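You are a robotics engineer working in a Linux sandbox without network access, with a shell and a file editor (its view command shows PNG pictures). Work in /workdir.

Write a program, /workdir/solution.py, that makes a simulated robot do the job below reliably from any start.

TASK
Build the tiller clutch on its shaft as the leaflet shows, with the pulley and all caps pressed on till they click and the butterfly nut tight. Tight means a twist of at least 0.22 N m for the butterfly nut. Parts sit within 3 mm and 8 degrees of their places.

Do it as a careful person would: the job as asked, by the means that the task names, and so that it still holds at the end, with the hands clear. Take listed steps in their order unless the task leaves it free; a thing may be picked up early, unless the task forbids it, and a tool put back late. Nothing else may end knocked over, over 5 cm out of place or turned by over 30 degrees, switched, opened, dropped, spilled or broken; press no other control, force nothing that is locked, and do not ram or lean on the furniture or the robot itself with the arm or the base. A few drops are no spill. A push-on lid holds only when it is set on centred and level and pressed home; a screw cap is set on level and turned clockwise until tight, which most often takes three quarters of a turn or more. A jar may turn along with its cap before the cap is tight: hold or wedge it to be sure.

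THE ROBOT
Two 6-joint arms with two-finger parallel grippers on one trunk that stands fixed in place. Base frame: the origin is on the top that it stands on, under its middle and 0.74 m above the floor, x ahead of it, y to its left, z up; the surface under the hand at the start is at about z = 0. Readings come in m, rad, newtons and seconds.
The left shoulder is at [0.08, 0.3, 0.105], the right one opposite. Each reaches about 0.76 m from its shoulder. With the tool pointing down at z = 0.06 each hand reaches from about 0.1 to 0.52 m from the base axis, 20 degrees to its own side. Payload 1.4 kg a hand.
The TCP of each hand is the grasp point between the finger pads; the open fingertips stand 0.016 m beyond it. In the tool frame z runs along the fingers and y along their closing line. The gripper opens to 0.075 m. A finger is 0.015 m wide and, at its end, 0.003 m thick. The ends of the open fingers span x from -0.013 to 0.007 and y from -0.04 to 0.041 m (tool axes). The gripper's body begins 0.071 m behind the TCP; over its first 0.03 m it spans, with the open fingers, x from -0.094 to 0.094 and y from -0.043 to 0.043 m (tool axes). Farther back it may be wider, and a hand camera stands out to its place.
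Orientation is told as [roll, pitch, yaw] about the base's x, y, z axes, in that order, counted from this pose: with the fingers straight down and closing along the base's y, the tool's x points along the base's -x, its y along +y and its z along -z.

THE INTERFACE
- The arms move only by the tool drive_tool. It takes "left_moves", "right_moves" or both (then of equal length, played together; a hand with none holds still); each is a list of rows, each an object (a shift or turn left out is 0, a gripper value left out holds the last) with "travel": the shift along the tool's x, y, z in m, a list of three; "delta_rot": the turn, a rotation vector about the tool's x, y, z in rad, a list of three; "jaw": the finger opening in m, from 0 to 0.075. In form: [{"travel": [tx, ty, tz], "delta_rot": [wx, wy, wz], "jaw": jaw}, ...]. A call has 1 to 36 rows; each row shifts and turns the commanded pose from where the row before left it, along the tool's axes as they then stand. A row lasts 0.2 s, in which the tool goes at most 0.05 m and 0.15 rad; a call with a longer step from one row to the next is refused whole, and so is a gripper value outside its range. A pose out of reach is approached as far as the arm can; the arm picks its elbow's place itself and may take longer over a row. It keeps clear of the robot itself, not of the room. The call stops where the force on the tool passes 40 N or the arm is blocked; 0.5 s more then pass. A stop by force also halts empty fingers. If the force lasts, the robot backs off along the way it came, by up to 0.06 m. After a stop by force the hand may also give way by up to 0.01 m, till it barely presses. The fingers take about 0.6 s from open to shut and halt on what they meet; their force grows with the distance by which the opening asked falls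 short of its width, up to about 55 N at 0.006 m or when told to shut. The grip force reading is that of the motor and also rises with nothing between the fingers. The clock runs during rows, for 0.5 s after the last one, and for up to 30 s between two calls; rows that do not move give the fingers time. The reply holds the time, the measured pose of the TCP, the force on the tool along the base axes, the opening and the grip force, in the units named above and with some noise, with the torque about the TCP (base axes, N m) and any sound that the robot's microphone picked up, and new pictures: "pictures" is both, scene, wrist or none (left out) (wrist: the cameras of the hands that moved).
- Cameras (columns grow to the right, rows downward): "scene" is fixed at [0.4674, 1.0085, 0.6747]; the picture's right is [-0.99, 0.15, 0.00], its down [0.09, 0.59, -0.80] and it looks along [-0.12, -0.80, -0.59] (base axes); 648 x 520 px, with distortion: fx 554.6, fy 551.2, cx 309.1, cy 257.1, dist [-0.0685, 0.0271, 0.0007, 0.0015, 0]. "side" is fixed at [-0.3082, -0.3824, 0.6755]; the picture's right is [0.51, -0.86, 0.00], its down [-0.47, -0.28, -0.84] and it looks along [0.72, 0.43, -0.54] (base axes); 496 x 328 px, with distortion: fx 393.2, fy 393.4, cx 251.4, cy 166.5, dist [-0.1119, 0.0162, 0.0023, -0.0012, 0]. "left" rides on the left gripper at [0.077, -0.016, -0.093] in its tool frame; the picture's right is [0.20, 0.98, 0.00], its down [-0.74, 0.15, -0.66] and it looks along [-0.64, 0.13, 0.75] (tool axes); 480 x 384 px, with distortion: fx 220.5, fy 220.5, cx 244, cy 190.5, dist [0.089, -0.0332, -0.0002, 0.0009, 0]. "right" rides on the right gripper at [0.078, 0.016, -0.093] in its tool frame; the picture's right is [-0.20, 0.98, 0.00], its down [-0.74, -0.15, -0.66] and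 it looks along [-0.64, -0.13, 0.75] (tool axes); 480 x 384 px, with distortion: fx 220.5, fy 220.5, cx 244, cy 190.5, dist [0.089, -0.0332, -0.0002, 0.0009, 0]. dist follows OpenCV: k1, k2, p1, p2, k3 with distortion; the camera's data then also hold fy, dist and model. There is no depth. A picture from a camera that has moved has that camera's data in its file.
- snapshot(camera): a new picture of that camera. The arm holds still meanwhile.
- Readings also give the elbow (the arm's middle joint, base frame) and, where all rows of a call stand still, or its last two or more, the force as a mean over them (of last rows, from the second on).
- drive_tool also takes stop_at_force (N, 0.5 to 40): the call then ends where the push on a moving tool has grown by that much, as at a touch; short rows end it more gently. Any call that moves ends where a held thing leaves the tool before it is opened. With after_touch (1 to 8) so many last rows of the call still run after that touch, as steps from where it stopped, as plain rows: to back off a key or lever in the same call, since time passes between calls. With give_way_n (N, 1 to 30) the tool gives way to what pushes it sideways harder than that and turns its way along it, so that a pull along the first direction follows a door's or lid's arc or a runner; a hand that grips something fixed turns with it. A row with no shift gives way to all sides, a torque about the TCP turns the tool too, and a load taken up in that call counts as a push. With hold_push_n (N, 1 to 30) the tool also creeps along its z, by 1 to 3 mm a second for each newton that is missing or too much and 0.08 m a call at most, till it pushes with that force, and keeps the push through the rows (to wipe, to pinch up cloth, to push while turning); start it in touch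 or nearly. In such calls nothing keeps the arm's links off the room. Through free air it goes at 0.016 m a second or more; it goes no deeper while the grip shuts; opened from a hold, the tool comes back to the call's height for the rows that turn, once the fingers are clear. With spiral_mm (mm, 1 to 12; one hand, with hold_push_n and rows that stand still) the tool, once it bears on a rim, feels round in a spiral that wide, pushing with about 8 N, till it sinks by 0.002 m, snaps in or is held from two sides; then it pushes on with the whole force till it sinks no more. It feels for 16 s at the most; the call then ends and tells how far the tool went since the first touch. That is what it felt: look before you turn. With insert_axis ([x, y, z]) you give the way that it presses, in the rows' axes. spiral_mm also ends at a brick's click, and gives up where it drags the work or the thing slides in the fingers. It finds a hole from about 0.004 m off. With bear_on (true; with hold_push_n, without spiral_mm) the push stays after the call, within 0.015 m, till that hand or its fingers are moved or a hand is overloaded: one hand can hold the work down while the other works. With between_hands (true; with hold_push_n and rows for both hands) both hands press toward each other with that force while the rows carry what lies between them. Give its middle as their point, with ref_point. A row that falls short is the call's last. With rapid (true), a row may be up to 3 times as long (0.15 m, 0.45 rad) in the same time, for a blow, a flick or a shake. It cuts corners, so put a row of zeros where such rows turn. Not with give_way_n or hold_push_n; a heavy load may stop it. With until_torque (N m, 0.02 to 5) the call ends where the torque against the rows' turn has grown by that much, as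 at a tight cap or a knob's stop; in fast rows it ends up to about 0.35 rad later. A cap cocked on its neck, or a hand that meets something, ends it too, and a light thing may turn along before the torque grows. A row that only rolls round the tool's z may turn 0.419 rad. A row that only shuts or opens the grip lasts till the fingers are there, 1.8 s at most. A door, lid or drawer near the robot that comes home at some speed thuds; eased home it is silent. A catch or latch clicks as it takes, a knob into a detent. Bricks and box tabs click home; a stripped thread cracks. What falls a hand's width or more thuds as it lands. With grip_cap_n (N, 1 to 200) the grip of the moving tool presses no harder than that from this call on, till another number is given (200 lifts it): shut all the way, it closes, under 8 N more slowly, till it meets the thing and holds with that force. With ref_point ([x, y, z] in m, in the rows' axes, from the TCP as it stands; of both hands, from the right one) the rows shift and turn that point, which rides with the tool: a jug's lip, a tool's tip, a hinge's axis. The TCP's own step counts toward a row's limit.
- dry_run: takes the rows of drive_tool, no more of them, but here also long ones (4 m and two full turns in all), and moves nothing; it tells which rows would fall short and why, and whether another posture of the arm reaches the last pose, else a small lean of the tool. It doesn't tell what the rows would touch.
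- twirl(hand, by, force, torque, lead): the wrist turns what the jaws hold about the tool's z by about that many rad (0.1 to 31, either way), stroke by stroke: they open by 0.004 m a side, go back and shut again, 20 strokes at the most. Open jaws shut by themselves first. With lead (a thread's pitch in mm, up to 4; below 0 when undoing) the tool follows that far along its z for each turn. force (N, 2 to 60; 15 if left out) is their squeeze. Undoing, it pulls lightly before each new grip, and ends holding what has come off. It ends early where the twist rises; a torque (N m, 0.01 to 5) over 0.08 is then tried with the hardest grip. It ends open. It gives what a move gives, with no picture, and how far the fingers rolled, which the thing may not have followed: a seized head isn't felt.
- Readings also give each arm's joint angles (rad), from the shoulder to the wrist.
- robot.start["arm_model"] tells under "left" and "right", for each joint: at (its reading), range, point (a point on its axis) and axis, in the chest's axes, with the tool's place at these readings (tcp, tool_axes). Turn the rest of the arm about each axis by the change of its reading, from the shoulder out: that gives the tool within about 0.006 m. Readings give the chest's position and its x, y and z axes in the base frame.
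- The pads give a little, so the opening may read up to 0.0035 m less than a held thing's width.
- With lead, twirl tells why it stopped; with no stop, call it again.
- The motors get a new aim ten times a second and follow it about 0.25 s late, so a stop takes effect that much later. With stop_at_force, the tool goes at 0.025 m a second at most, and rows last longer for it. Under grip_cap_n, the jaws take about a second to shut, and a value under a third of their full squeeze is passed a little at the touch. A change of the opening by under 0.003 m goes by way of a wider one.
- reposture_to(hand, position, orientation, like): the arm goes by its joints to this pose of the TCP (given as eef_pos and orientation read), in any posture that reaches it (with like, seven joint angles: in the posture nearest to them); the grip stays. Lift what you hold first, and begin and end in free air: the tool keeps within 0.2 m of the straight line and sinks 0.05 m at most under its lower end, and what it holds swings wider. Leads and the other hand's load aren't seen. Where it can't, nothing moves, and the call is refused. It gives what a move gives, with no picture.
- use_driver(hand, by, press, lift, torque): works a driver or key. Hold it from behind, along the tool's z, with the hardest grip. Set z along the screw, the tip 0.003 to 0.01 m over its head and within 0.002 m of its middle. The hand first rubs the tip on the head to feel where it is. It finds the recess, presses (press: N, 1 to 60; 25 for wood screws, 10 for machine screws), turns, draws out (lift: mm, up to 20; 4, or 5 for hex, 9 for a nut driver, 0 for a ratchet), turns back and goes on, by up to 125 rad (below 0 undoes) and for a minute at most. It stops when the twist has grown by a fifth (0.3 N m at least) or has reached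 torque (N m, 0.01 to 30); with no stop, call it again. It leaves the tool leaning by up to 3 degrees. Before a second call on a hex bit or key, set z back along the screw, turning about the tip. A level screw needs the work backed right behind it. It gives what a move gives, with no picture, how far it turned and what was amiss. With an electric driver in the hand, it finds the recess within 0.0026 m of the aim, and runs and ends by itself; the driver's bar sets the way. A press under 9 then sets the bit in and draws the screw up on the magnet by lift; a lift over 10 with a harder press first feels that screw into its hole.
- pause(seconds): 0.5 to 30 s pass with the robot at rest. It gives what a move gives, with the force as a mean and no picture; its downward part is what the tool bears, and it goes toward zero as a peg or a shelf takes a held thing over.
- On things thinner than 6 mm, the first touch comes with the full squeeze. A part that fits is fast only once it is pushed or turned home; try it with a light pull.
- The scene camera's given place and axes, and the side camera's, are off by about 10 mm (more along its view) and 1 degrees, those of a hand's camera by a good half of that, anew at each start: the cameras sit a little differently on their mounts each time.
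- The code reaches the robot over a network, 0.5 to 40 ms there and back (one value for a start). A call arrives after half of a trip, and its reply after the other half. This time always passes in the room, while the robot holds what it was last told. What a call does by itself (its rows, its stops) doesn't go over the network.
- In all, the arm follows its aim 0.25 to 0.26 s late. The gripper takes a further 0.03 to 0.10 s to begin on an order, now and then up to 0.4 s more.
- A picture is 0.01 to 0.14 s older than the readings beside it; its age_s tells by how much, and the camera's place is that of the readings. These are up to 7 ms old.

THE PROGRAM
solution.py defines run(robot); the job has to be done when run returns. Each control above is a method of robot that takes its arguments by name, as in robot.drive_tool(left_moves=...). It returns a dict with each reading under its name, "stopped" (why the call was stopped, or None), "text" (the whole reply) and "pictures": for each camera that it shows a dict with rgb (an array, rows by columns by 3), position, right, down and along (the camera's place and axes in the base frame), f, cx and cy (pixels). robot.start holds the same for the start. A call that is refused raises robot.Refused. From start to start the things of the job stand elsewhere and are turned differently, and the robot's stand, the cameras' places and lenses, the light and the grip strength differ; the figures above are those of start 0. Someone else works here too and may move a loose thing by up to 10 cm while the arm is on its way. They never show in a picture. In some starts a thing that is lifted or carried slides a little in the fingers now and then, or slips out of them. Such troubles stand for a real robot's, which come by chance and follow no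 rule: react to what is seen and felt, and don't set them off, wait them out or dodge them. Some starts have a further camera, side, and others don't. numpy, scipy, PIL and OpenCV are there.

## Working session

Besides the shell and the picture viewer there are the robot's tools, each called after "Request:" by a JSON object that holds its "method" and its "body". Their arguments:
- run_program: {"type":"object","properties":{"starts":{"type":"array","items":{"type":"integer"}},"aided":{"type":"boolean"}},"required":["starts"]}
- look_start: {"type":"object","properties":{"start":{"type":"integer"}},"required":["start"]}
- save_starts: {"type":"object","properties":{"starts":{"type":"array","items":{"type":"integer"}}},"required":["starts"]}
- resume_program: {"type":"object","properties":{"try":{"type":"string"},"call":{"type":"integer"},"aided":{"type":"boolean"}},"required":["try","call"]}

Start 0 reads:
clock: 0.0
left_eef_pos: [0.3972, 0.295, 0.1228]
left_orientation: [-0.007, 0.017, 0.002]
left_contact_force: [1.1, -0.4, 1.1]
left_wrist_torque: [0.01, 0.02, 0.01]
left_opening: 0.0751
left_grip_force: 0.1
left_joint angles: [0.009, 0.445, 0.0, 1.29, 1.424, 1.564, 0.01]
left_elbow: [0.194, 0.299, 0.3431]
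right_eef_pos: [0.2921, -0.3753, 0.1287]
right_orientation: [-0.183, -0.468, 0.033]
right_contact_force: [-0.4, 0.0, 0.4]
right_wrist_torque: [0.04, 0.01, 0.01]
right_opening: 0.0751
right_grip_force: 0.0
right_joint angles: [-0.23, -0.41, 0.0, 2.173, 0.883, 1.63, -0.236]
right_elbow: [-0.0231, -0.281, 0.347]
chest position: [-0.0001, 0.0, 0.105]
chest axes: [[1.0, 0.0, 0.0], [0.0, 1.0, 0.0], [0.0, 0.0, 1.0]]
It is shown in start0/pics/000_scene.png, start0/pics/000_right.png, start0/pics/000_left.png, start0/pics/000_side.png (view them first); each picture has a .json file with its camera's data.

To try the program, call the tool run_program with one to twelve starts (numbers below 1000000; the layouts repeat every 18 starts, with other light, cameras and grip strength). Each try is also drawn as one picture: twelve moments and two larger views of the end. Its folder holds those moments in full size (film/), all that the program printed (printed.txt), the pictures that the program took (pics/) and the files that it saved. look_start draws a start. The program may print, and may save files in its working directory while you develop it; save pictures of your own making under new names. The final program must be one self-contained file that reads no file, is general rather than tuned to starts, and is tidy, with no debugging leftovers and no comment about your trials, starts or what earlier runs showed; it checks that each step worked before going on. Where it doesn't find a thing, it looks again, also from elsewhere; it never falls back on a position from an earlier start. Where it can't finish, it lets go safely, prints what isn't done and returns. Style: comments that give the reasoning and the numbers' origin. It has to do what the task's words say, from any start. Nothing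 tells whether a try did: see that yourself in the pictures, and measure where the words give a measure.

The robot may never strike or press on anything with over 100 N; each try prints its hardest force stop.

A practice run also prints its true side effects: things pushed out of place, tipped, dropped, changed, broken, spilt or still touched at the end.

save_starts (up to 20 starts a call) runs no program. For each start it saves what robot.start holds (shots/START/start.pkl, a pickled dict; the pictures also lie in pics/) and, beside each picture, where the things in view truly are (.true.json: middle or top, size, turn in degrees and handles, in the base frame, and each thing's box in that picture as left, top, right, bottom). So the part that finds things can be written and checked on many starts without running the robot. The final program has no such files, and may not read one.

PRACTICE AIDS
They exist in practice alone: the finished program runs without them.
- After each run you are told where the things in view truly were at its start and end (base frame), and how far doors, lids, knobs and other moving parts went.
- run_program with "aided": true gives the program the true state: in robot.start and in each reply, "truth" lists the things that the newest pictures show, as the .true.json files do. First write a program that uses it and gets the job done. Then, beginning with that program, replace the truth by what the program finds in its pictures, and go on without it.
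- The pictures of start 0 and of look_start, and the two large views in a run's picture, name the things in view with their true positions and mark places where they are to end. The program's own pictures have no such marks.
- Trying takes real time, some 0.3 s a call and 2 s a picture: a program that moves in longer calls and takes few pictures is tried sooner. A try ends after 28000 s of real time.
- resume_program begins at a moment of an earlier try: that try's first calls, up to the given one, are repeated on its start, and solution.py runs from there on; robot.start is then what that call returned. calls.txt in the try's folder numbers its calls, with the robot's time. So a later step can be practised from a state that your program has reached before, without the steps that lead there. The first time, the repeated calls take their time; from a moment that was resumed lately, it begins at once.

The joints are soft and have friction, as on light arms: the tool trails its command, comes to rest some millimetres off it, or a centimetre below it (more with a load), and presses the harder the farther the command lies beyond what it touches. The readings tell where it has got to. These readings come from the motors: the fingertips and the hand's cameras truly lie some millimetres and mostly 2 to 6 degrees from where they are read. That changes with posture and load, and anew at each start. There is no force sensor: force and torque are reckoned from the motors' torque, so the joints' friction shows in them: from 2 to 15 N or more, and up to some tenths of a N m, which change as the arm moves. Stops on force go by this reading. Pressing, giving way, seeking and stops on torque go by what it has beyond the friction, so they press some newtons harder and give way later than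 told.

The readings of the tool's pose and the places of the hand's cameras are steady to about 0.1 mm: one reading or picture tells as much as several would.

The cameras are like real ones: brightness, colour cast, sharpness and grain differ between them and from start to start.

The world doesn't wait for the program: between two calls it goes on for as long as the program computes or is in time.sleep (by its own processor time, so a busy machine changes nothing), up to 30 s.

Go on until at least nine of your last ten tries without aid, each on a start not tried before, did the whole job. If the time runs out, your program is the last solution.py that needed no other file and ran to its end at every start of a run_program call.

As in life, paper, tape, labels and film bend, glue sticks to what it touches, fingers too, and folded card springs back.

```bash
cd /workdir; ls -laR . | head -50; for f in start0/pics/*.json; do echo $f; cat $f; echo; done; nproc; free -g; python3 -V; pip list 2>/dev/null
```

```text
.:
total 16
drwxr-xr-x  4 agent agent 4096 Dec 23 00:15 .
drwxr-xr-x 22 root  root  4096 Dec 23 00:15 ..
drwxr-xr-x  2 agent agent 4096 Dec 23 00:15 pics
drwxr-xr-x  3 agent agent 4096 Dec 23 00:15 start0

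./pics:
total 8
drwxr-xr-x 2 agent agent 4096 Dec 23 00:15 .
drwxr-xr-x 4 agent agent 4096 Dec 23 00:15 ..

./start0:
total 12
drwxr-xr-x 3 agent agent 4096 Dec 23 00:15 .
drwxr-xr-x 4 agent agent 4096 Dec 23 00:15 ..
drwxr-xr-x 2 agent agent 4096 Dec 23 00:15 pics

./start0/pics:
total 1144
drwxr-xr-x 2 agent agent   4096 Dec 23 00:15 .
drwxr-xr-x 3 agent agent   4096 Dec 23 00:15 ..
-rw-r--r-- 1 agent agent    275 Jan  1  1970 000_left.json
-rw-r--r-- 1 agent agent 286975 Jan  1  1970 000_left.png
-rw-r--r-- 1 agent agent    277 Jan  1  1970 000_right.json
-rw-r--r-- 1 agent agent 187095 Jan  1  1970 000_right.png
-rw-r--r-- 1 agent agent    275 Jan  1  1970 000_scene.json
-rw-r--r-- 1 agent agent 419868 Jan  1  1970 000_scene.png
-rw-r--r-- 1 agent agent    276 Jan  1  1970 000_side.json
-rw-r--r-- 1 agent agent 244969 Jan  1  1970 000_side.png
start0/pics/000_left.json
{"position": [0.3208, 0.2792, 0.2171], "right": [-0.203, 0.9792, -0.0028], "down": [0.7487, 0.1571, 0.6441], "along": [0.6311, 0.1286, -0.765], "f": 220.5, "cx": 244.0, "cy": 190.5, "fy": 220.5, "dist": [0.089, -0.0332, -0.0002, 0.0009, 0], "model": "radial", "age_s": 0.042}
start0/pics/000_right.json
{"position": [0.1823, -0.346, 0.1734], "right": [0.2314, 0.9706, -0.0656], "down": [0.355, -0.0215, 0.9346], "along": [0.9057, -0.2395, -0.3496], "f": 220.5, "cx": 244.0, "cy": 190.5, "fy": 220.5, "dist": [0.089, -0.0332, -0.0002, 0.0009, 0], "model": "radial", "age_s": 0.045}
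start0/pics/000_scene.json
{"position": [0.4674, 1.0085, 0.6747], "right": [-0.9886, 0.1502, 0.0], "down": [0.0893, 0.5876, -0.8042], "along": [-0.1208, -0.795, -0.5944], "f": 554.6, "cx": 309.1, "cy": 257.1, "fy": 551.2, "dist": [-0.0685, 0.0271, 0.0007, 0.0015, 0], "model": "radial", "age_s": 0.034}
start0/pics/000_side.json
{"position": [-0.3082, -0.3824, 0.6755], "right": [0.5145, -0.8575, 0.0], "down": [-0.4657, -0.2794, -0.8397], "along": [0.72, 0.432, -0.5431], "f": 393.2, "cx": 251.4, "cy": 166.5, "fy": 393.4, "dist": [-0.1119, 0.0162, 0.0023, -0.0012, 0], "model": "radial", "age_s": 0.033}
2
               total        used        free      shared  buff/cache   available
Mem:               3           0           3           0           0           3
Swap:              0           0           0
Python 3.13.15
```

View /workdir/start0/pics/000_scene.png

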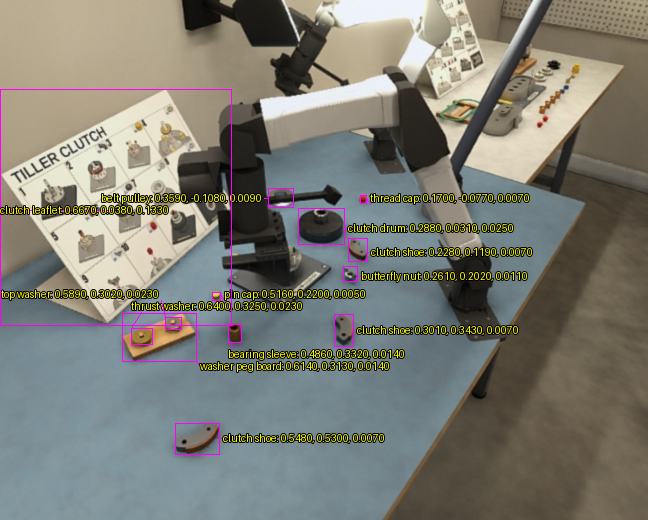

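View /workdir/start0/pics/000_right.png

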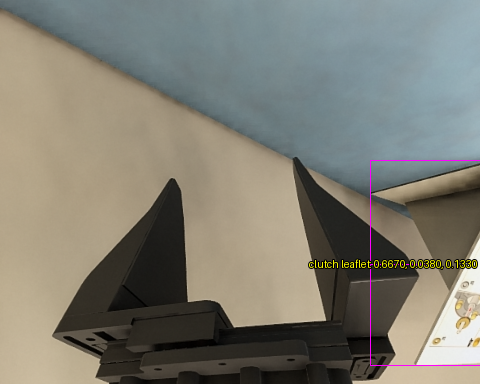

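View /workdir/start0/pics/000_left.png

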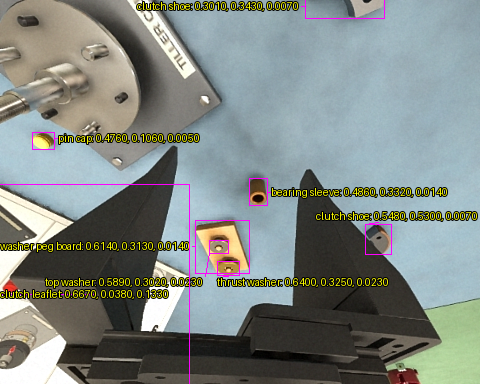

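View /workdir/start0/pics/000_side.png

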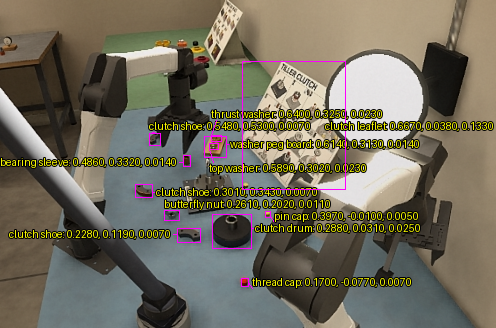

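Request:
{"method": "save_starts", "body": {"starts": [0,1,2,3,4,5,6,7,8,9,10,11,12,13,14,15,16,17,18,19]}}

```text
shots/0: start.pkl, pics/000_scene.true.json, pics/000_right.true.json, pics/000_left.true.json, pics/000_side.true.json
shots/1: start.pkl, pics/000_scene.true.json, pics/000_right.true.json, pics/000_left.true.json, pics/000_side.true.json
shots/2: start.pkl, pics/000_scene.true.json, pics/000_right.true.json, pics/000_left.true.json, pics/000_side.true.json
shots/3: start.pkl, pics/000_scene.true.json, pics/000_right.true.json, pics/000_left.true.json, pics/000_side.true.json
shots/4: start.pkl, pics/000_scene.true.json, pics/000_right.true.json, pics/000_left.true.json, pics/000_side.true.json
shots/5: start.pkl, pics/000_scene.true.json, pics/000_right.true.json, pics/000_left.true.json, pics/000_side.true.json
shots/6: start.pkl, pics/000_scene.true.json, pics/000_right.true.json, pics/000_left.true.json, pics/000_side.true.json
shots/7: start.pkl, pics/000_scene.true.json, pics/000_right.true.json, pics/000_left.true.json, pics/000_side.true.json
shots/8: start.pkl, pics/000_scene.true.json, pics/000_right.true.json, pics/000_left.true.json, pics/000_side.true.json
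shots/9: start.pkl, pics/000_scene.true.json, pics/000_right.true.json, pics/000_left.true.json, pics/000_side.true.json
shots/10: start.pkl, pics/000_scene.true.json, pics/000_right.true.json, pics/000_left.true.json, pics/000_side.true.json
shots/11: start.pkl, pics/000_scene.true.json, pics/000_right.true.json, pics/000_left.true.json, pics/000_side.true.json
shots/12: start.pkl, pics/000_scene.true.json, pics/000_right.true.json, pics/000_left.true.json, pics/000_side.true.json
shots/13: start.pkl, pics/000_scene.true.json, pics/000_right.true.json, pics/000_left.true.json, pics/000_side.true.json
shots/14: start.pkl, pics/000_scene.true.json, pics/000_right.true.json, pics/000_left.true.json, pics/000_side.true.json
shots/15: start.pkl, pics/000_scene.true.json, pics/000_right.true.json, pics/000_left.true.json, pics/000_side.true.json
shots/16: start.pkl, pics/000_scene.true.json, pics/000_right.true.json, pics/000_left.true.json, pics/000_side.true.json
shots/17: start.pkl, pics/000_scene.true.json, pics/000_right.true.json, pics/000_left.true.json, pics/000_side.true.json
shots/18: start.pkl, pics/000_scene.true.json, pics/000_right.true.json, pics/000_left.true.json, pics/000_side.true.json
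shots/19: start.pkl, pics/000_scene.true.json, pics/000_right.true.json, pics/000_left.true.json, pics/000_side.true.json
```

Request:
{"method": "look_start", "body": {"start": 1}}

```text
clock: 0.0
left_eef_pos: [0.2937, 0.3777, 0.2915]
left_orientation: [0.192, -0.457, -0.047]
left_contact_force: [-0.4, -0.2, -0.4]
left_wrist_torque: [-0.01, 0.0, 0.0]
left_opening: 0.0749
left_grip_force: 0.0
left_joint angles: [-0.234, -0.176, 0.0, 1.311, 1.517, 1.634, -0.253]
left_elbow: [0.0352, 0.2938, 0.3649]
right_eef_pos: [0.3965, -0.2959, 0.1354]
right_orientation: [0.007, 0.021, -0.002]
right_contact_force: [-0.2, 0.6, -0.2]
right_wrist_torque: [0.01, -0.01, -0.02]
right_opening: 0.0749
right_grip_force: 0.1
right_joint angles: [0.009, 0.45, 0.0, 1.234, 1.478, 1.564, 0.01]
right_elbow: [0.1949, -0.2989, 0.3431]
chest position: [-0.0001, -0.0001, 0.1051]
chest axes: [[1.0, 0.0, 0.0], [0.0, 1.0, 0.0], [0.0, 0.0, 1.0]]
pictures: runs/002_start1/pics/000_scene.png, runs/002_start1/pics/000_right.png, runs/002_start1/pics/000_left.png, runs/002_start1/pics/000_side.png
```

```bash
cd /workdir; ls -R shots/0 runs; cat shots/0/pics/000_scene.true.json; echo; echo; cat shots/0/pics/000_side.true.json; echo; python3 -c "
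import pickle, numpy as np
d=pickle.load(open('shots/0/start.pkl','rb'))
for k,v in d.items():
    if k=='pictures':
        for c,p in v.items(): print(c,{a:(b if a!='rgb' else (b.shape,b.dtype)) for a,b in p.items()})
    else: print(k,':',v)
import cv2, scipy; print(cv2.__version__, scipy.__version__, np.__version__)
"; python3 -c "help('modules')" 2>/dev/null | head -100; which gcc g++ cc clang
```

```text
runs:
002_start1

runs/002_start1:
pics

runs/002_start1/pics:
000_left.json
000_left.png
000_right.json
000_right.png
000_scene.json
000_scene.png
000_side.json
000_side.png

shots/0:
pics
start.pkl

shots/0/pics:
000_left.json
000_left.png
000_left.true.json
000_right.json
000_right.png
000_right.true.json
000_scene.json
000_scene.png
000_scene.true.json
000_side.json
000_side.png
000_side.true.json
{"time_s": 0.0, "things": [{"name": "clutch shoe", "centre": [0.228, 0.119, 0.007], "size": [0.029, 0.064, 0.013], "yaw": 10.0, "tilt": 0, "foot_top_z": [0.0, 0.013], "box": [348, 238, 367, 261]}, {"name": "clutch shoe", "centre": [0.301, 0.343, 0.007], "size": [0.029, 0.064, 0.013], "yaw": 174.0, "tilt": 0, "foot_top_z": [0.0, 0.013], "box": [334, 314, 353, 346]}, {"name": "clutch shoe", "centre": [0.548, 0.53, 0.007], "size": [0.029, 0.064, 0.013], "yaw": 116.0, "tilt": 0, "foot_top_z": [0.0, 0.013], "box": [175, 423, 219, 454]}, {"name": "thrust washer", "centre": [0.64, 0.325, 0.023], "size": [0.034, 0.034, 0.003], "yaw": -156.0, "tilt": 0, "foot_top_z": [0.021, 0.024], "box": [131, 328, 152, 344]}, {"name": "bearing sleeve", "centre": [0.486, 0.332, 0.014], "size": [0.02, 0.02, 0.028], "yaw": -54.0, "tilt": 0, "foot_top_z": [0.0, 0.028], "box": [228, 324, 241, 342]}, {"name": "clutch drum", "centre": [0.288, 0.031, 0.025], "size": [0.097, 0.097, 0.05], "yaw": 44.0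, "tilt": 0, "foot_top_z": [0.0, 0.05], "box": [298, 208, 344, 244]}, {"name": "top washer", "centre": [0.589, 0.302, 0.023], "size": [0.028, 0.028, 0.003], "yaw": -156.0, "tilt": 0, "foot_top_z": [0.021, 0.024], "box": [165, 317, 181, 329]}, {"name": "pin cap", "centre": [0.476, 0.106, 0.005], "size": [0.014, 0.014, 0.01], "yaw": -154.0, "tilt": 0, "foot_top_z": [0.0, 0.01]}, {"name": "pin cap", "centre": [0.397, -0.01, 0.005], "size": [0.014, 0.014, 0.01], "yaw": 56.0, "tilt": 0, "foot_top_z": [0.0, 0.01]}, {"name": "pin cap", "centre": [0.516, 0.22, 0.005], "size": [0.014, 0.014, 0.01], "yaw": 112.0, "tilt": 0, "foot_top_z": [0.0, 0.01], "box": [212, 292, 220, 300]}, {"name": "belt pulley", "centre": [0.359, -0.108, 0.009], "size": [0.056, 0.056, 0.018], "yaw": -26.0, "tilt": 0, "foot_top_z": [0.0, 0.018], "box": [268, 188, 293, 207]}, {"name": "butterfly nut", "centre": [0.261, 0.202, 0.011], "size": [0.04, 0.018, 0.021], "yaw": -66.0, "tilt": 0, "foot_top_z": [0.0, 0.021], "box": [343, 266, 357, 281]}, {"name": "thread cap", "centre": [0.17, -0.077, 0.007], "size": [0.015, 0.015, 0.014], "yaw": 132.0, "tilt": 0, "foot_top_z": [0.0, 0.014], "box": [360, 195, 366, 203]}, {"name": "washer peg board", "centre": [0.614, 0.313, 0.014], "size": [0.11, 0.056, 0.027], "yaw": -156.0, "tilt": 0, "foot_top_z": [0.0, 0.027], "box": [122, 313, 196, 361]}, {"name": "clutch leaflet", "centre": [0.667, 0.038, 0.133], "size": [0.42, 0.193, 0.265], "yaw": -125.0, "tilt": 0, "foot_top_z": [0.0, 0.265], "box": [0, 89, 231, 325]}]}

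{"time_s": 0.0, "things": [{"name": "clutch shoe", "centre": [0.228, 0.119, 0.007], "size": [0.029, 0.064, 0.013], "yaw": 10.0, "tilt": 0, "foot_top_z": [0.0, 0.013], "box": [177, 228, 200, 242]}, {"name": "clutch shoe", "centre": [0.301, 0.343, 0.007], "size": [0.029, 0.064, 0.013], "yaw": 174.0, "tilt": 0, "foot_top_z": [0.0, 0.013], "box": [135, 184, 152, 197]}, {"name": "clutch shoe", "centre": [0.548, 0.53, 0.007], "size": [0.029, 0.064, 0.013], "yaw": 116.0, "tilt": 0, "foot_top_z": [0.0, 0.013], "box": [149, 133, 160, 145]}, {"name": "thrust washer", "centre": [0.64, 0.325, 0.023], "size": [0.034, 0.034, 0.003], "yaw": -156.0, "tilt": 0, "foot_top_z": [0.021, 0.024], "box": [211, 135, 221, 141]}, {"name": "bearing sleeve", "centre": [0.486, 0.332, 0.014], "size": [0.02, 0.02, 0.028], "yaw": -54.0, "tilt": 0, "foot_top_z": [0.0, 0.028], "box": [183, 155, 190, 166]}, {"name": "clutch drum", "centre": [0.288, 0.031, 0.025], "size": [0.097, 0.097, 0.05], "yaw": 44.0, "tilt": 0, "foot_top_z": [0.0, 0.05], "box": [212, 214, 251, 248]}, {"name": "top washer", "centre": [0.589, 0.302, 0.023], "size": [0.028, 0.028, 0.003], "yaw": -156.0, "tilt": 0, "foot_top_z": [0.021, 0.024], "box": [209, 143, 218, 149]}, {"name": "pin cap", "centre": [0.476, 0.106, 0.005], "size": [0.014, 0.014, 0.01], "yaw": -154.0, "tilt": 0, "foot_top_z": [0.0, 0.01]}, {"name": "pin cap", "centre": [0.397, -0.01, 0.005], "size": [0.014, 0.014, 0.01], "yaw": 56.0, "tilt": 0, "foot_top_z": [0.0, 0.01], "box": [265, 211, 270, 217]}, {"name": "pin cap", "centre": [0.516, 0.22, 0.005], "size": [0.014, 0.014, 0.01], "yaw": 112.0, "tilt": 0, "foot_top_z": [0.0, 0.01]}, {"name": "belt pulley", "centre": [0.359, -0.108, 0.009], "size": [0.056, 0.056, 0.018], "yaw": -26.0, "tilt": 0, "foot_top_z": [0.0, 0.018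]}, {"name": "butterfly nut", "centre": [0.261, 0.202, 0.011], "size": [0.04, 0.018, 0.021], "yaw": -66.0, "tilt": 0, "foot_top_z": [0.0, 0.021], "box": [164, 210, 179, 220]}, {"name": "thread cap", "centre": [0.17, -0.077, 0.007], "size": [0.015, 0.015, 0.014], "yaw": 132.0, "tilt": 0, "foot_top_z": [0.0, 0.014], "box": [241, 278, 248, 286]}, {"name": "washer peg board", "centre": [0.614, 0.313, 0.014], "size": [0.11, 0.056, 0.027], "yaw": -156.0, "tilt": 0, "foot_top_z": [0.0, 0.027], "box": [204, 136, 226, 157]}, {"name": "clutch leaflet", "centre": [0.667, 0.038, 0.133], "size": [0.42, 0.193, 0.265], "yaw": -125.0, "tilt": 0, "foot_top_z": [0.0, 0.265], "box": [242, 61, 345, 189]}]}
stopped : None
text : clock: 0.0
left_eef_pos: [0.3972, 0.295, 0.1228]
left_orientation: [-0.007, 0.017, 0.002]
left_contact_force: [1.1, -0.4, 1.1]
left_wrist_torque: [0.01, 0.02, 0.01]
left_opening: 0.0751
left_grip_force: 0.1
left_joint angles: [0.009, 0.445, 0.0, 1.29, 1.424, 1.564, 0.01]
left_elbow: [0.194, 0.299, 0.3431]
right_eef_pos: [0.2921, -0.3753, 0.1287]
right_orientation: [-0.183, -0.468, 0.033]
right_contact_force: [-0.4, 0.0, 0.4]
right_wrist_torque: [0.04, 0.01, 0.01]
right_opening: 0.0751
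right_grip_force: 0.0
right_joint angles: [-0.23, -0.41, 0.0, 2.173, 0.883, 1.63, -0.236]
right_elbow: [-0.0231, -0.281, 0.347]
chest position: [-0.0001, 0.0, 0.105]
chest axes: [[1.0, 0.0, 0.0], [0.0, 1.0, 0.0], [0.0, 0.0, 1.0]]
clock : 0.0
left_eef_pos : [0.3972, 0.295, 0.1228]
left_orientation : [-0.007, 0.017, 0.002]
left_contact_force : [1.1, -0.4, 1.1]
left_wrist_torque : [0.01, 0.02, 0.01]
left_opening : 0.0751
left_grip_force : 0.1
left_joint angles : [0.009, 0.445, 0.0, 1.29, 1.424, 1.564, 0.01]
left_elbow : [0.194, 0.299, 0.3431]
right_eef_pos : [0.2921, -0.3753, 0.1287]
right_orientation : [-0.183, -0.468, 0.033]
right_contact_force : [-0.4, 0.0, 0.4]
right_wrist_torque : [0.04, 0.01, 0.01]
right_opening : 0.0751
right_grip_force : 0.0
right_joint angles : [-0.23, -0.41, 0.0, 2.173, 0.883, 1.63, -0.236]
right_elbow : [-0.0231, -0.281, 0.347]
chest position : [-0.0001, 0.0, 0.105]
chest axes : [[1.0, 0.0, 0.0], [0.0, 1.0, 0.0], [0.0, 0.0, 1.0]]
scene {'position': array([0.4674, 1.0085, 0.6747]), 'right': array([-0.9886,  0.1502,  0.    ]), 'down': array([ 0.0893,  0.5876, -0.8042]), 'along': array([-0.1208, -0.795 , -0.5944]), 'f': 554.6, 'cx': 309.1, 'cy': 257.1, 'fy': 551.2, 'dist': array([-0.0685,  0.0271,  0.0007,  0.0015,  0.    ]), 'model': 'radial', 'age_s': 0.034, 'rgb': ((520, 648, 3), dtype('uint8'))}
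right {'position': array([ 0.1823, -0.346 ,  0.1734]), 'right': array([ 0.2314,  0.9706, -0.0656]), 'down': array([ 0.355 , -0.0215,  0.9346]), 'along': array([ 0.9057, -0.2395, -0.3496]), 'f': 220.5, 'cx': 244.0, 'cy': 190.5, 'fy': 220.5, 'dist': array([ 0.089 , -0.0332, -0.0002,  0.0009,  0.    ]), 'model': 'radial', 'age_s': 0.045, 'rgb': ((384, 480, 3), dtype('uint8'))}
left {'position': array([0.3208, 0.2792, 0.2171]), 'right': array([-0.203 ,  0.9792, -0.0028]), 'down': array([0.7487, 0.1571, 0.6441]), 'along': array([ 0.6311,  0.1286, -0.765 ]), 'f': 220.5, 'cx': 244.0, 'cy': 190.5, 'fy': 220.5, 'dist': array([ 0.089 , -0.0332, -0.0002,  0.0009,  0.    ]), 'model': 'radial', 'age_s': 0.042, 'rgb': ((384, 480, 3), dtype('uint8'))}
side {'position': array([-0.3082, -0.3824,  0.6755]), 'right': array([ 0.5145, -0.8575,  0.    ]), 'down': array([-0.4657, -0.2794, -0.8397]), 'along': array([ 0.72  ,  0.432 , -0.5431]), 'f': 393.2, 'cx': 251.4, 'cy': 166.5, 'fy': 393.4, 'dist': array([-0.1119,  0.0162,  0.0023, -0.0012,  0.    ]), 'model': 'radial', 'age_s': 0.033, 'rgb': ((328, 496, 3), dtype('uint8'))}
arm_model : {'left': {'at': [0.0096, 0.44541, 0.0, 1.28945, 1.42332, 1.56312, 0.01134], 'range': [[-2.58309, 3.01942], [-1.53589, 2.05949], [0.0, 0.0], [0.03491, 3.05433], [-1.53589, 1.53589], [0.03491, 3.10669], [-2.05949, 2.05949]], 'point': [[0.06, 0.3, -0.0409], [0.08, 0.2998, 0.0], [0.08, 0.2998, 0.0], [0.1938, 0.2987, 0.2383], [0.4453, 0.2963, 0.2574], [0.4835, 0.296, 0.1828], [0.4434, 0.2961, 0.1482]], 'axis': [[0.0, 0.0, -1.0], [0.0096, 1.0, 0.0], [0.0, 0.0, 0.0], [0.0096, 1.0, 0.0], [0.0096, 1.0, 0.0], [0.9998, -0.0096, -0.0167], [0.0168, 0.0076, 0.9998]], 'slides': [False, False, False, False, False, False, False], 'tcp': [0.3972, 0.295, 0.0179], 'tool_axes':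 [[-0.9999, -0.0017, 0.0168], [-0.0019, 1.0, -0.0076], [-0.0168, -0.0076, -0.9998]]}, 'right': {'at': [-0.23021, -0.41015, 0.0, 2.17206, 0.88279, 1.63084, -0.23492], 'range': [[-2.58309, 3.01942], [-1.53589, 2.05949], [0.0, 0.0], [0.03491, 3.05433], [-1.53589, 1.53589], [0.03491, 3.10669], [-2.05949, 2.05949]], 'point': [[0.06, -0.3, -0.0409], [0.0795, -0.3045, 0.0], [0.0795, -0.3045, 0.0], [-0.023, -0.2805, 0.2421], [0.2223, -0.338, 0.2545], [0.2904, -0.354, 0.2083], [0.2725, -0.352, 0.1585]], 'axis': [[0.0, 0.0, 1.0], [0.2282, 0.9736, 0.0], [0.0, 0.0, 0.0], [0.2282, 0.9736, 0.0], [0.2282, 0.9736, 0.0], [-0.8559, 0.2006, -0.4767], [0.4496, -0.167, -0.8775]], 'slides': [False, False, False, False, False, False, False], 'tcp': [0.2921, -0.3752, 0.0237], 'tool_axes': [[-0.8919, -0.0296, -0.4513], [0.0494, 0.9855, -0.1622], [0.4496, -0.167, -0.8775]]}}
4.12.0 1.16.1 2.3.5

Please wait a moment while I gather a list of all available modules...

OpenGL              _stat               fcntl               readline
PIL                 _statistics         filecmp             reprlib
__future__          _string             fileinput           resource
__hello__           _strptime           fnmatch             rlcompleter
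__phello__          _struct             fractions           robot_link
_abc                _suggestions        fsspec              runpy
_aix_support        _symtable           ftplib              sched
_android_support    _sysconfig          functools           scipy
_apple_support      _sysconfigdata__linux_x86_64-linux-gnu gc                  secrets
_ast                _testbuffer         genericpath         select
_asyncio            _testcapi           getopt              selectors
_bisect             _testclinic         getpass             shelve
_blake2             _testclinic_limited gettext             shlex
_bz2                _testexternalinspection glfw                shutil
_codecs             _testimportmultiple glob                signal
_codecs_cn          _testinternalcapi   graphlib            site
_codecs_hk          _testlimitedcapi    grp                 smtplib
_codecs_iso2022     _testmultiphase     gzip                socket
_codecs_jp          _testsinglephase    hashlib             socketserver
_codecs_kr          _thread             heapq               sqlite3
_codecs_tw          _threading_local    hmac                sre_compile
_collections        _tokenize           html                sre_constants
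_collections_abc    _tracemalloc        http                sre_parse
_colorize           _typing             idlelib             ssl
_compat_pickle      _uuid               imaplib             stat
_compression        _warnings           importlib           statistics
_contextvars        _weakref            importlib_resources string
_csv                _weakrefset         inspect             stringprep
_ctypes             _xxtestfuzz         io                  struct
_ctypes_test        _zoneinfo           ipaddress           subprocess
_curses             abc                 itertools           symtable
_curses_panel       absl                json                sys
_datetime           antigravity         keyword             sysconfig
_dbm                argparse            linecache           syslog
_decimal            array               locale              tabnanny
_elementtree        ast                 logging             tarfile
_functools          asyncio             lzma                tempfile
_gdbm               atexit              mailbox             termios
_hashlib            base64              marshal             test
_heapq              bdb                 math                textwrap
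_imp                binascii            mimetypes           this
_interpchannels     bisect              mmap                threading
_interpqueues       builtins            modulefinder        time
_interpreters       bz2                 mujoco              timeit
_io                 cProfile            multiprocessing     tkinter
_ios_support        calendar            netrc               token
_json               cmath               ntpath              tokenize
_locale             cmd                 nturl2path          tomllib
_lsprof             code                numbers             trace
_lzma               codecs              numpy               traceback
_markupbase         codeop              opcode              tracemalloc
_md5                collections         operator            tty
_multibytecodec     colorsys            optparse            turtle
_multiprocessing    compileall          os                  turtledemo
_opcode             concurrent          pathlib             types
_opcode_metadata    configparser        pdb                 typing
_operator           contextlib          pickle              typing_extensions
_osx_support        contextvars         pickletools         unicodedata
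_pickle             copy                pkgutil             unittest
_posixshmem         copyreg             platform            urllib
_posixsubprocess    csv                 plistlib            uuid
_py_abc             ctypes              poplib              venv
_pydatetime         curses              posix               warnings
_pydecimal          cv2                 posixpath           wave
_pyio               dataclasses         pprint              weakref
_pylong             datetime            profile             webbrowser
_pyrepl             dbm                 pstats              wsgiref
_queue              decimal             pty                 xml
_random             difflib             pwd                 xmlrpc
_sha1               dis                 py_compile          xxlimited
_sha2               doctest             pyclbr              xxlimited_35
_sha3               email               pydoc               xxsubtype
_signal             encodings           pydoc_data          zipapp
_sitebuiltins       ensurepip           pyexpat             zipfile
_socket             enum                queue               zipimport
_sqlite3            errno               quopri              zipp
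_sre                etils               random              zlib
_ssl                faulthandler        re                  zoneinfo

Enter any module name to get more help.  Or, type "modules spam" to search
for modules whose name or summary contain the string "spam".
which: no gcc in (/usr/local/sbin:/usr/local/bin:/usr/sbin:/usr/bin:/sbin:/bin)
which: no g++ in (/usr/local/sbin:/usr/local/bin:/usr/sbin:/usr/bin:/sbin:/bin)
which: no cc in (/usr/local/sbin:/usr/local/bin:/usr/sbin:/usr/bin:/sbin:/bin)
which: no clang in (/usr/local/sbin:/usr/local/bin:/usr/sbin:/usr/bin:/sbin:/bin)
```

View /workdir/runs/002_start1/pics/000_scene.png

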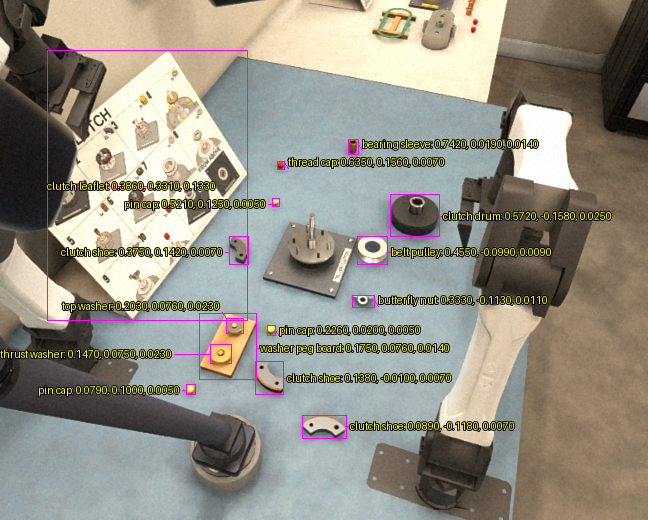

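```bash
cd /workdir; mkdir -p dev view; cat > dev/survey.py <<'E'
import pickle, json, numpy as np, cv2
for s in range(20):
    d=pickle.load(open(f'shots/{s}/start.pkl','rb'))
    t=json.load(open(f'shots/{s}/pics/000_scene.true.json'))['things']
    print('==',s, 'L',d['left_eef_pos'],'R',d['right_eef_pos'], {c:(p['rgb'].shape[:2],p['f'],np.round(p['position'],2).tolist()) for c,p in d['pictures'].items() if c in('scene','side')}, d['pictures']['left']['f'],d['pictures']['right']['f'],d['pictures']['left']['rgb'].shape)
    print('   ', '; '.join(f"{x['name'].split()[0][:3]}{x['name'].split()[-1][:4]} {x['centre'][0]:.2f},{x['centre'][1]:.2f}" for x in t))
E
python3 dev/survey.py
python3 - <<'E'
import json,collections
S=collections.defaultdict(set)
for s in range(20):
    for x in json.load(open(f'/workdir/shots/{s}/pics/000_scene.true.json'))['things']:
        S[x['name']].add((tuple(x['size']),x['tilt'],tuple(x['foot_top_z'])))
for k,v in S.items(): print(k,v)
E
```

```text
== 0 L [0.3972, 0.295, 0.1228] R [0.2921, -0.3753, 0.1287] {'scene': ((520, 648), 554.6, [0.47, 1.01, 0.67]), 'side': ((328, 496), 393.2, [-0.31, -0.38, 0.68])} 220.5 220.5 (384, 480, 3)
    clushoe 0.23,0.12; clushoe 0.30,0.34; clushoe 0.55,0.53; thrwash 0.64,0.33; beaslee 0.49,0.33; cludrum 0.29,0.03; topwash 0.59,0.30; pincap 0.48,0.11; pincap 0.40,-0.01; pincap 0.52,0.22; belpull 0.36,-0.11; butnut 0.26,0.20; thrcap 0.17,-0.08; wasboar 0.61,0.31; cluleaf 0.67,0.04
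== 1 L [0.2937, 0.3777, 0.2915] R [0.3965, -0.2959, 0.1354] {'scene': ((520, 648), 540.3, [-0.21, -0.19, 0.77]), 'side': ((328, 496), 404.0, [1.05, -0.64, 1.0])} 220.5 220.5 (384, 480, 3)
    clushoe 0.38,0.14; clushoe 0.14,-0.01; clushoe 0.09,-0.12; thrwash 0.15,0.07; beaslee 0.74,0.02; cludrum 0.57,-0.16; topwash 0.20,0.08; pincap 0.52,0.12; pincap 0.08,0.10; pincap 0.23,0.02; belpull 0.46,-0.10; butnut 0.33,-0.11; thrcap 0.64,0.16; cluleaf 0.39,0.33; wasboar 0.17,0.08
== 2 L [0.3055, 0.2951, 0.1183] R [0.3941, -0.2955, 0.1219] {'scene': ((520, 648), 666.6, [0.06, 0.42, 0.87]), 'side': ((328, 496), 404.0, [-0.58, 0.15, 1.04])} 220.5 220.5 (384, 480, 3)
    clushoe 0.23,-0.19; clushoe 0.10,-0.04; clushoe 0.27,-0.01; thrwash 0.33,0.06; beaslee 0.42,-0.02; cludrum 0.59,-0.27; topwash 0.36,0.02; pincap 0.36,-0.28; pincap 0.52,-0.20; pincap 0.23,-0.06; belpull 0.47,-0.36; butnut 0.33,-0.06; thrcap 0.66,-0.39; wasboar 0.34,0.04; cluleaf 0.59,0.04
== 3 L [0.3929, 0.2953, 0.1131] R [0.3963, -0.295, 0.119] {'scene': ((520, 648), 662.8, [-0.3, 0.34, 0.82]), 'side': ((328, 496), 404.0, [0.49, 0.5, 0.82])} 220.5 220.5 (384, 480, 3)
    clushoe 0.10,-0.01; clushoe 0.41,0.10; clushoe 0.52,-0.24; thrwash 0.46,0.01; beaslee 0.17,-0.03; cludrum 0.33,-0.36; topwash 0.47,-0.05; pincap 0.21,0.03; pincap 0.44,-0.11; pincap 0.34,-0.04; belpull 0.34,-0.59; butnut 0.17,-0.35; thrcap 0.30,-0.48; wasboar 0.46,-0.02; cluleaf 0.68,-0.13
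== 4 L [0.3926, 0.2953, 0.1139] R [0.3865, -0.2213, 0.1198] {'scene': ((520, 648), 574.9, [-0.14, -0.51, 0.79]), 'side': ((328, 496), 404.0, [0.36, -0.81, 1.13])} 220.5 220.5 (384, 480, 3)
    clushoe 0.28,0.22; clushoe 0.14,0.29; clushoe 0.34,0.36; thrwash 0.40,0.25; beaslee 0.22,0.16; cludrum 0.33,-0.17; topwash 0.40,0.19; pincap 0.39,0.35; pincap 0.47,0.22; pincap 0.38,-0.06; belpull 0.39,-0.35; butnut 0.19,-0.10; thrcap 0.22,-0.32; wasboar 0.40,0.22; cluleaf 0.61,0.08
== 5 L [0.3964, 0.295, 0.1135] R [0.3946, -0.2961, 0.1202] {'scene': ((520, 648), 655.0, [-0.3, 0.48, 0.7]), 'side': ((328, 496), 404.0, [-0.6, 0.81, 1.36])} 220.5 220.5 (384, 480, 3)
    clushoe 0.22,-0.17; clushoe 0.33,0.09; clushoe 0.31,-0.07; thrwash 0.46,-0.07; beaslee 0.39,-0.36; cludrum 0.22,-0.35; topwash 0.47,-0.13; pincap 0.40,-0.07; pincap 0.15,-0.02; belpull 0.48,-0.26; butnut 0.54,-0.42; wasboar 0.47,-0.10; cluleaf 0.63,-0.11
== 6 L [0.3985, 0.2948, 0.1144] R [0.3838, -0.2213, 0.122] {'scene': ((520, 648), 666.6, [-0.15, -0.79, 1.05]), 'side': ((328, 496), 350.7, [-0.01, 0.66, 0.81])} 220.5 220.5 (384, 480, 3)
    clushoe 0.40,-0.10; clushoe 0.44,0.34; clushoe 0.23,0.24; thrwash 0.44,0.26; beaslee 0.09,-0.10; cludrum 0.14,0.10; topwash 0.44,0.20; pincap 0.37,0.13; pincap 0.34,0.17; pincap 0.20,0.39; belpull 0.24,-0.10; butnut 0.33,-0.15; thrcap 0.35,-0.30; wasboar 0.44,0.23; cluleaf 0.60,0.10
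== 7 L [0.3862, 0.221, 0.1351] R [0.3969, -0.2958, 0.119] {'scene': ((520, 648), 570.2, [-0.11, -0.01, 0.89]), 'side': ((328, 496), 340.0, [0.45, -0.65, 0.89])} 220.5 220.5 (384, 480, 3)
    clushoe 0.18,0.12; clushoe 0.46,-0.06; clushoe 0.22,-0.19; thrwash 0.26,0.06; beaslee 0.60,-0.16; cludrum 0.53,-0.25; topwash 0.30,0.03; pincap 0.26,-0.23; pincap 0.17,-0.15; pincap 0.41,0.03; belpull 0.70,-0.28; butnut 0.32,-0.33; thrcap 0.54,-0.39; wasboar 0.28,0.05; cluleaf 0.62,0.03
== 8 L [0.3877, 0.2212, 0.1249] R [0.3988, -0.2949, 0.1188] {'scene': ((520, 648), 598.7, [0.84, -0.28, 0.86]), 'side': ((328, 496), 330.4, [0.01, -0.31, 0.86])} 220.5 220.5 (384, 480, 3)
    clushoe 0.14,0.04; clushoe 0.33,-0.02; clushoe 0.19,-0.18; thrwash 0.26,0.14; beaslee 0.41,0.20; cludrum 0.66,0.16; topwash 0.31,0.12; pincap 0.50,-0.12; pincap 0.39,-0.01; pincap 0.39,0.12; belpull 0.69,0.03; butnut 0.54,0.17; thrcap 0.47,-0.10; cluleaf 0.47,0.36; wasboar 0.29,0.13
== 9 L [0.3066, 0.2954, 0.1156] R [0.3976, -0.2951, 0.1191] {'scene': ((520, 648), 666.6, [-0.7, 0.22, 0.86]), 'side': ((328, 496), 377.2, [0.33, -0.94, 0.68])} 220.5 220.5 (384, 480, 3)
    clushoe 0.45,0.17; clushoe 0.12,-0.17; clushoe 0.19,0.11; thrwash 0.25,0.03; beaslee 0.27,-0.14; cludrum 0.57,-0.27; topwash 0.29,-0.01; pincap 0.50,-0.11; pincap 0.40,-0.04; pincap 0.23,-0.24; belpull 0.43,-0.41; butnut 0.36,-0.07; thrcap 0.55,-0.11; wasboar 0.27,0.01; cluleaf 0.67,-0.03
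== 10 L [0.3957, 0.295, 0.1128] R [0.3977, -0.2951, 0.1192] {'scene': ((520, 648), 666.6, [-0.07, 0.42, 0.86]), 'side': ((328, 496), 335.0, [0.67, 0.38, 0.86])} 220.5 220.5 (384, 480, 3)
    clushoe 0.23,0.02; clushoe 0.55,0.08; clushoe 0.47,-0.13; thrwash 0.45,0.01; beaslee 0.16,-0.26; cludrum 0.34,-0.37; topwash 0.45,-0.05; pincap 0.35,-0.09; pincap 0.54,-0.15; pincap 0.50,-0.04; belpull 0.19,-0.41; butnut 0.49,-0.31; cluleaf 0.67,-0.20; wasboar 0.45,-0.02
== 11 L [0.3927, 0.2956, 0.1149] R [0.3876, -0.2209, 0.1196] {'scene': ((520, 648), 626.2, [-0.21, -0.42, 0.83]), 'side': ((328, 496), 349.8, [-0.07, 0.65, 0.83])} 220.5 220.5 (384, 480, 3)
    clushoe 0.20,0.21; clushoe 0.43,0.04; clushoe 0.23,0.44; thrwash 0.40,0.23; beaslee 0.42,-0.18; cludrum 0.31,-0.17; topwash 0.39,0.17; pincap 0.25,0.33; pincap 0.33,0.31; pincap 0.18,0.14; belpull 0.42,-0.27; butnut 0.21,-0.20; thrcap 0.22,-0.07; wasboar 0.39,0.20; cluleaf 0.59,0.17
== 12 L [0.3881, 0.2208, 0.1125] R [0.3975, -0.2955, 0.1194] {'scene': ((520, 648), 576.5, [0.81, -0.34, 0.95]), 'side': ((328, 496), 404.0, [1.16, -0.6, 1.56])} 220.5 220.5 (384, 480, 3)
    clushoe 0.43,-0.10; clushoe 0.27,-0.03; clushoe 0.08,0.09; thrwash 0.23,0.18; beaslee 0.47,0.14; cludrum 0.57,0.16; topwash 0.29,0.20; pincap 0.46,0.20; pincap 0.34,-0.06; pincap 0.02,-0.08; belpull 0.68,0.23; butnut 0.50,-0.07; thrcap 0.74,0.00; cluleaf 0.38,0.38; wasboar 0.26,0.19
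== 13 L [0.1896, 0.6295, 0.1101] R [0.3959, -0.2956, 0.119] {'scene': ((520, 648), 650.5, [-0.25, -0.37, 0.77]), 'side': ((328, 496), 404.0, [-0.67, -0.8, 1.22])} 220.5 220.5 (384, 480, 3)
    clushoe 0.21,0.16; clushoe 0.26,0.31; clushoe 0.26,0.51; thrwash 0.47,0.29; beaslee 0.55,-0.07; cludrum 0.15,0.05; topwash 0.49,0.24; pincap 0.55,0.46; pincap 0.44,0.04; pincap 0.37,0.55; belpull 0.29,-0.01; butnut 0.48,0.09; thrcap 0.29,-0.15
== 14 L [0.3868, 0.2207, 0.1344] R [0.3949, -0.295, 0.1213] {'scene': ((520, 648), 557.9, [-0.35, -0.05, 0.76]), 'side': ((328, 496), 404.0, [0.53, -1.41, 1.23])} 220.5 220.5 (384, 480, 3)
    clushoe 0.14,-0.16; clushoe 0.26,-0.09; clushoe 0.09,-0.06; thrwash 0.33,0.01; beaslee 0.44,-0.51; cludrum 0.51,-0.19; topwash 0.36,-0.04; pincap 0.03,0.06; pincap 0.45,-0.03; pincap 0.43,-0.06; belpull 0.24,-0.31; butnut 0.54,-0.38; thrcap 0.60,-0.39; wasboar 0.34,-0.02; cluleaf 0.65,-0.05
== 15 L [0.3882, 0.2226, 0.1131] R [0.3968, -0.2949, 0.119] {'scene': ((520, 648), 558.3, [1.08, -0.22, 0.77]), 'side': ((328, 496), 404.0, [1.54, -0.85, 1.1])} 220.5 220.5 (384, 480, 3)
    clushoe 0.38,-0.12; clushoe 0.22,-0.09; clushoe 0.22,0.03; thrwash 0.29,0.14; beaslee 0.29,0.05; cludrum 0.61,0.11; topwash 0.35,0.15; pincap 0.44,0.12; pincap 0.13,-0.03; pincap 0.51,0.16; belpull 0.70,-0.19; butnut 0.45,-0.16; thrcap 0.78,-0.04; wasboar 0.32,0.15; cluleaf 0.54,0.32
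== 16 L [0.3051, 0.2963, 0.1259] R [0.3962, -0.2957, 0.1195] {'scene': ((520, 648), 533.8, [-0.31, 0.18, 0.67]), 'side': ((328, 496), 404.0, [-1.03, -0.08, 1.05])} 220.5 220.5 (384, 480, 3)
    clushoe 0.23,0.13; clushoe 0.13,0.14; clushoe 0.13,0.03; thrwash 0.28,0.00; beaslee 0.41,-0.05; cludrum 0.62,-0.39; topwash 0.31,-0.04; pincap 0.39,0.09; belpull 0.56,-0.13; butnut 0.53,-0.32; thrcap 0.46,-0.28; wasboar 0.29,-0.02; cluleaf 0.57,0.09
== 17 L [0.2994, 0.243, 0.1164] R [0.3965, -0.2959, 0.1192] {'scene': ((520, 648), 591.4, [-0.16, -0.2, 0.92]), 'side': ((328, 496), 404.0, [0.94, -0.37, 0.94])} 220.5 220.5 (384, 480, 3)
    clushoe 0.44,0.18; clushoe 0.46,-0.06; clushoe 0.41,-0.14; thrwash 0.25,0.15; beaslee 0.24,0.03; cludrum 0.54,0.11; topwash 0.30,0.18; pincap 0.17,-0.01; pincap 0.17,0.30; pincap 0.21,-0.17; belpull 0.68,0.11; butnut 0.58,-0.13; thrcap 0.65,-0.15; wasboar 0.28,0.16; cluleaf 0.42,0.37
== 18 L [0.3969, 0.2951, 0.1231] R [0.2976, -0.3797, 0.1342] {'scene': ((520, 648), 660.6, [0.95, 0.34, 0.98]), 'side': ((328, 496), 384.0, [-0.21, -0.04, 0.98])} 220.5 220.5 (384, 480, 3)
    clushoe 0.23,0.12; clushoe 0.30,0.34; clushoe 0.55,0.53; thrwash 0.64,0.33; beaslee 0.49,0.33; cludrum 0.29,0.03; topwash 0.59,0.30; pincap 0.48,0.11; pincap 0.40,-0.01; pincap 0.52,0.22; belpull 0.36,-0.11; butnut 0.26,0.20; thrcap 0.17,-0.08; wasboar 0.61,0.31; cluleaf 0.67,0.04
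== 19 L [0.3835, 0.222, 0.1301] R [0.3958, -0.2958, 0.123] {'scene': ((520, 648), 568.3, [0.8, -0.36, 0.9]), 'side': ((328, 496), 361.3, [-0.05, -0.25, 0.9])} 220.5 220.5 (384, 480, 3)
    clushoe 0.38,0.14; clushoe 0.14,-0.01; clushoe 0.09,-0.12; thrwash 0.15,0.07; beaslee 0.74,0.02; cludrum 0.57,-0.16; topwash 0.20,0.08; pincap 0.52,0.12; pincap 0.08,0.10; pincap 0.23,0.02; belpull 0.46,-0.10; butnut 0.33,-0.11; thrcap 0.64,0.16; cluleaf 0.39,0.33; wasboar 0.17,0.08
clutch shoe {((0.029, 0.064, 0.013), 0, (0.0, 0.013))}
thrust washer {((0.034, 0.034, 0.003), 0, (0.021, 0.024))}
bearing sleeve {((0.02, 0.02, 0.028), 0, (0.0, 0.028))}
clutch drum {((0.097, 0.097, 0.05), 0, (0.0, 0.05))}
top washer {((0.028, 0.028, 0.003), 0, (0.021, 0.024))}
pin cap {((0.014, 0.014, 0.01), 0, (0.0, 0.01))}
belt pulley {((0.056, 0.056, 0.018), 0, (0.0, 0.018))}
butterfly nut {((0.04, 0.018, 0.021), 0, (0.0, 0.021))}
thread cap {((0.015, 0.015, 0.014), 0, (0.0, 0.014))}
washer peg board {((0.11, 0.056, 0.027), 0, (0.0, 0.027))}
clutch leaflet {((0.42, 0.193, 0.265), 0, (0.0, 0.265))}
```

```bash
cd /workdir; mkdir -p view; python3 - <<'E'
import pickle, numpy as np, cv2
for k in range(3):
    ims=[]
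    for s in range(6*k,6*k+6):
        d=pickle.load(open(f'shots/{s}/start.pkl','rb'))
        im=d['pictures']['scene']['rgb'][:,:,::-1].copy()
        cv2.putText(im,str(s),(5,25),0,0.9,(0,0,255),2)
        ims.append(im)
    cv2.imwrite(f'view/scenes{k}.png',np.vstack([np.hstack(ims[:3]),np.hstack(ims[3:])]))
E
```

```text
(no output)
```

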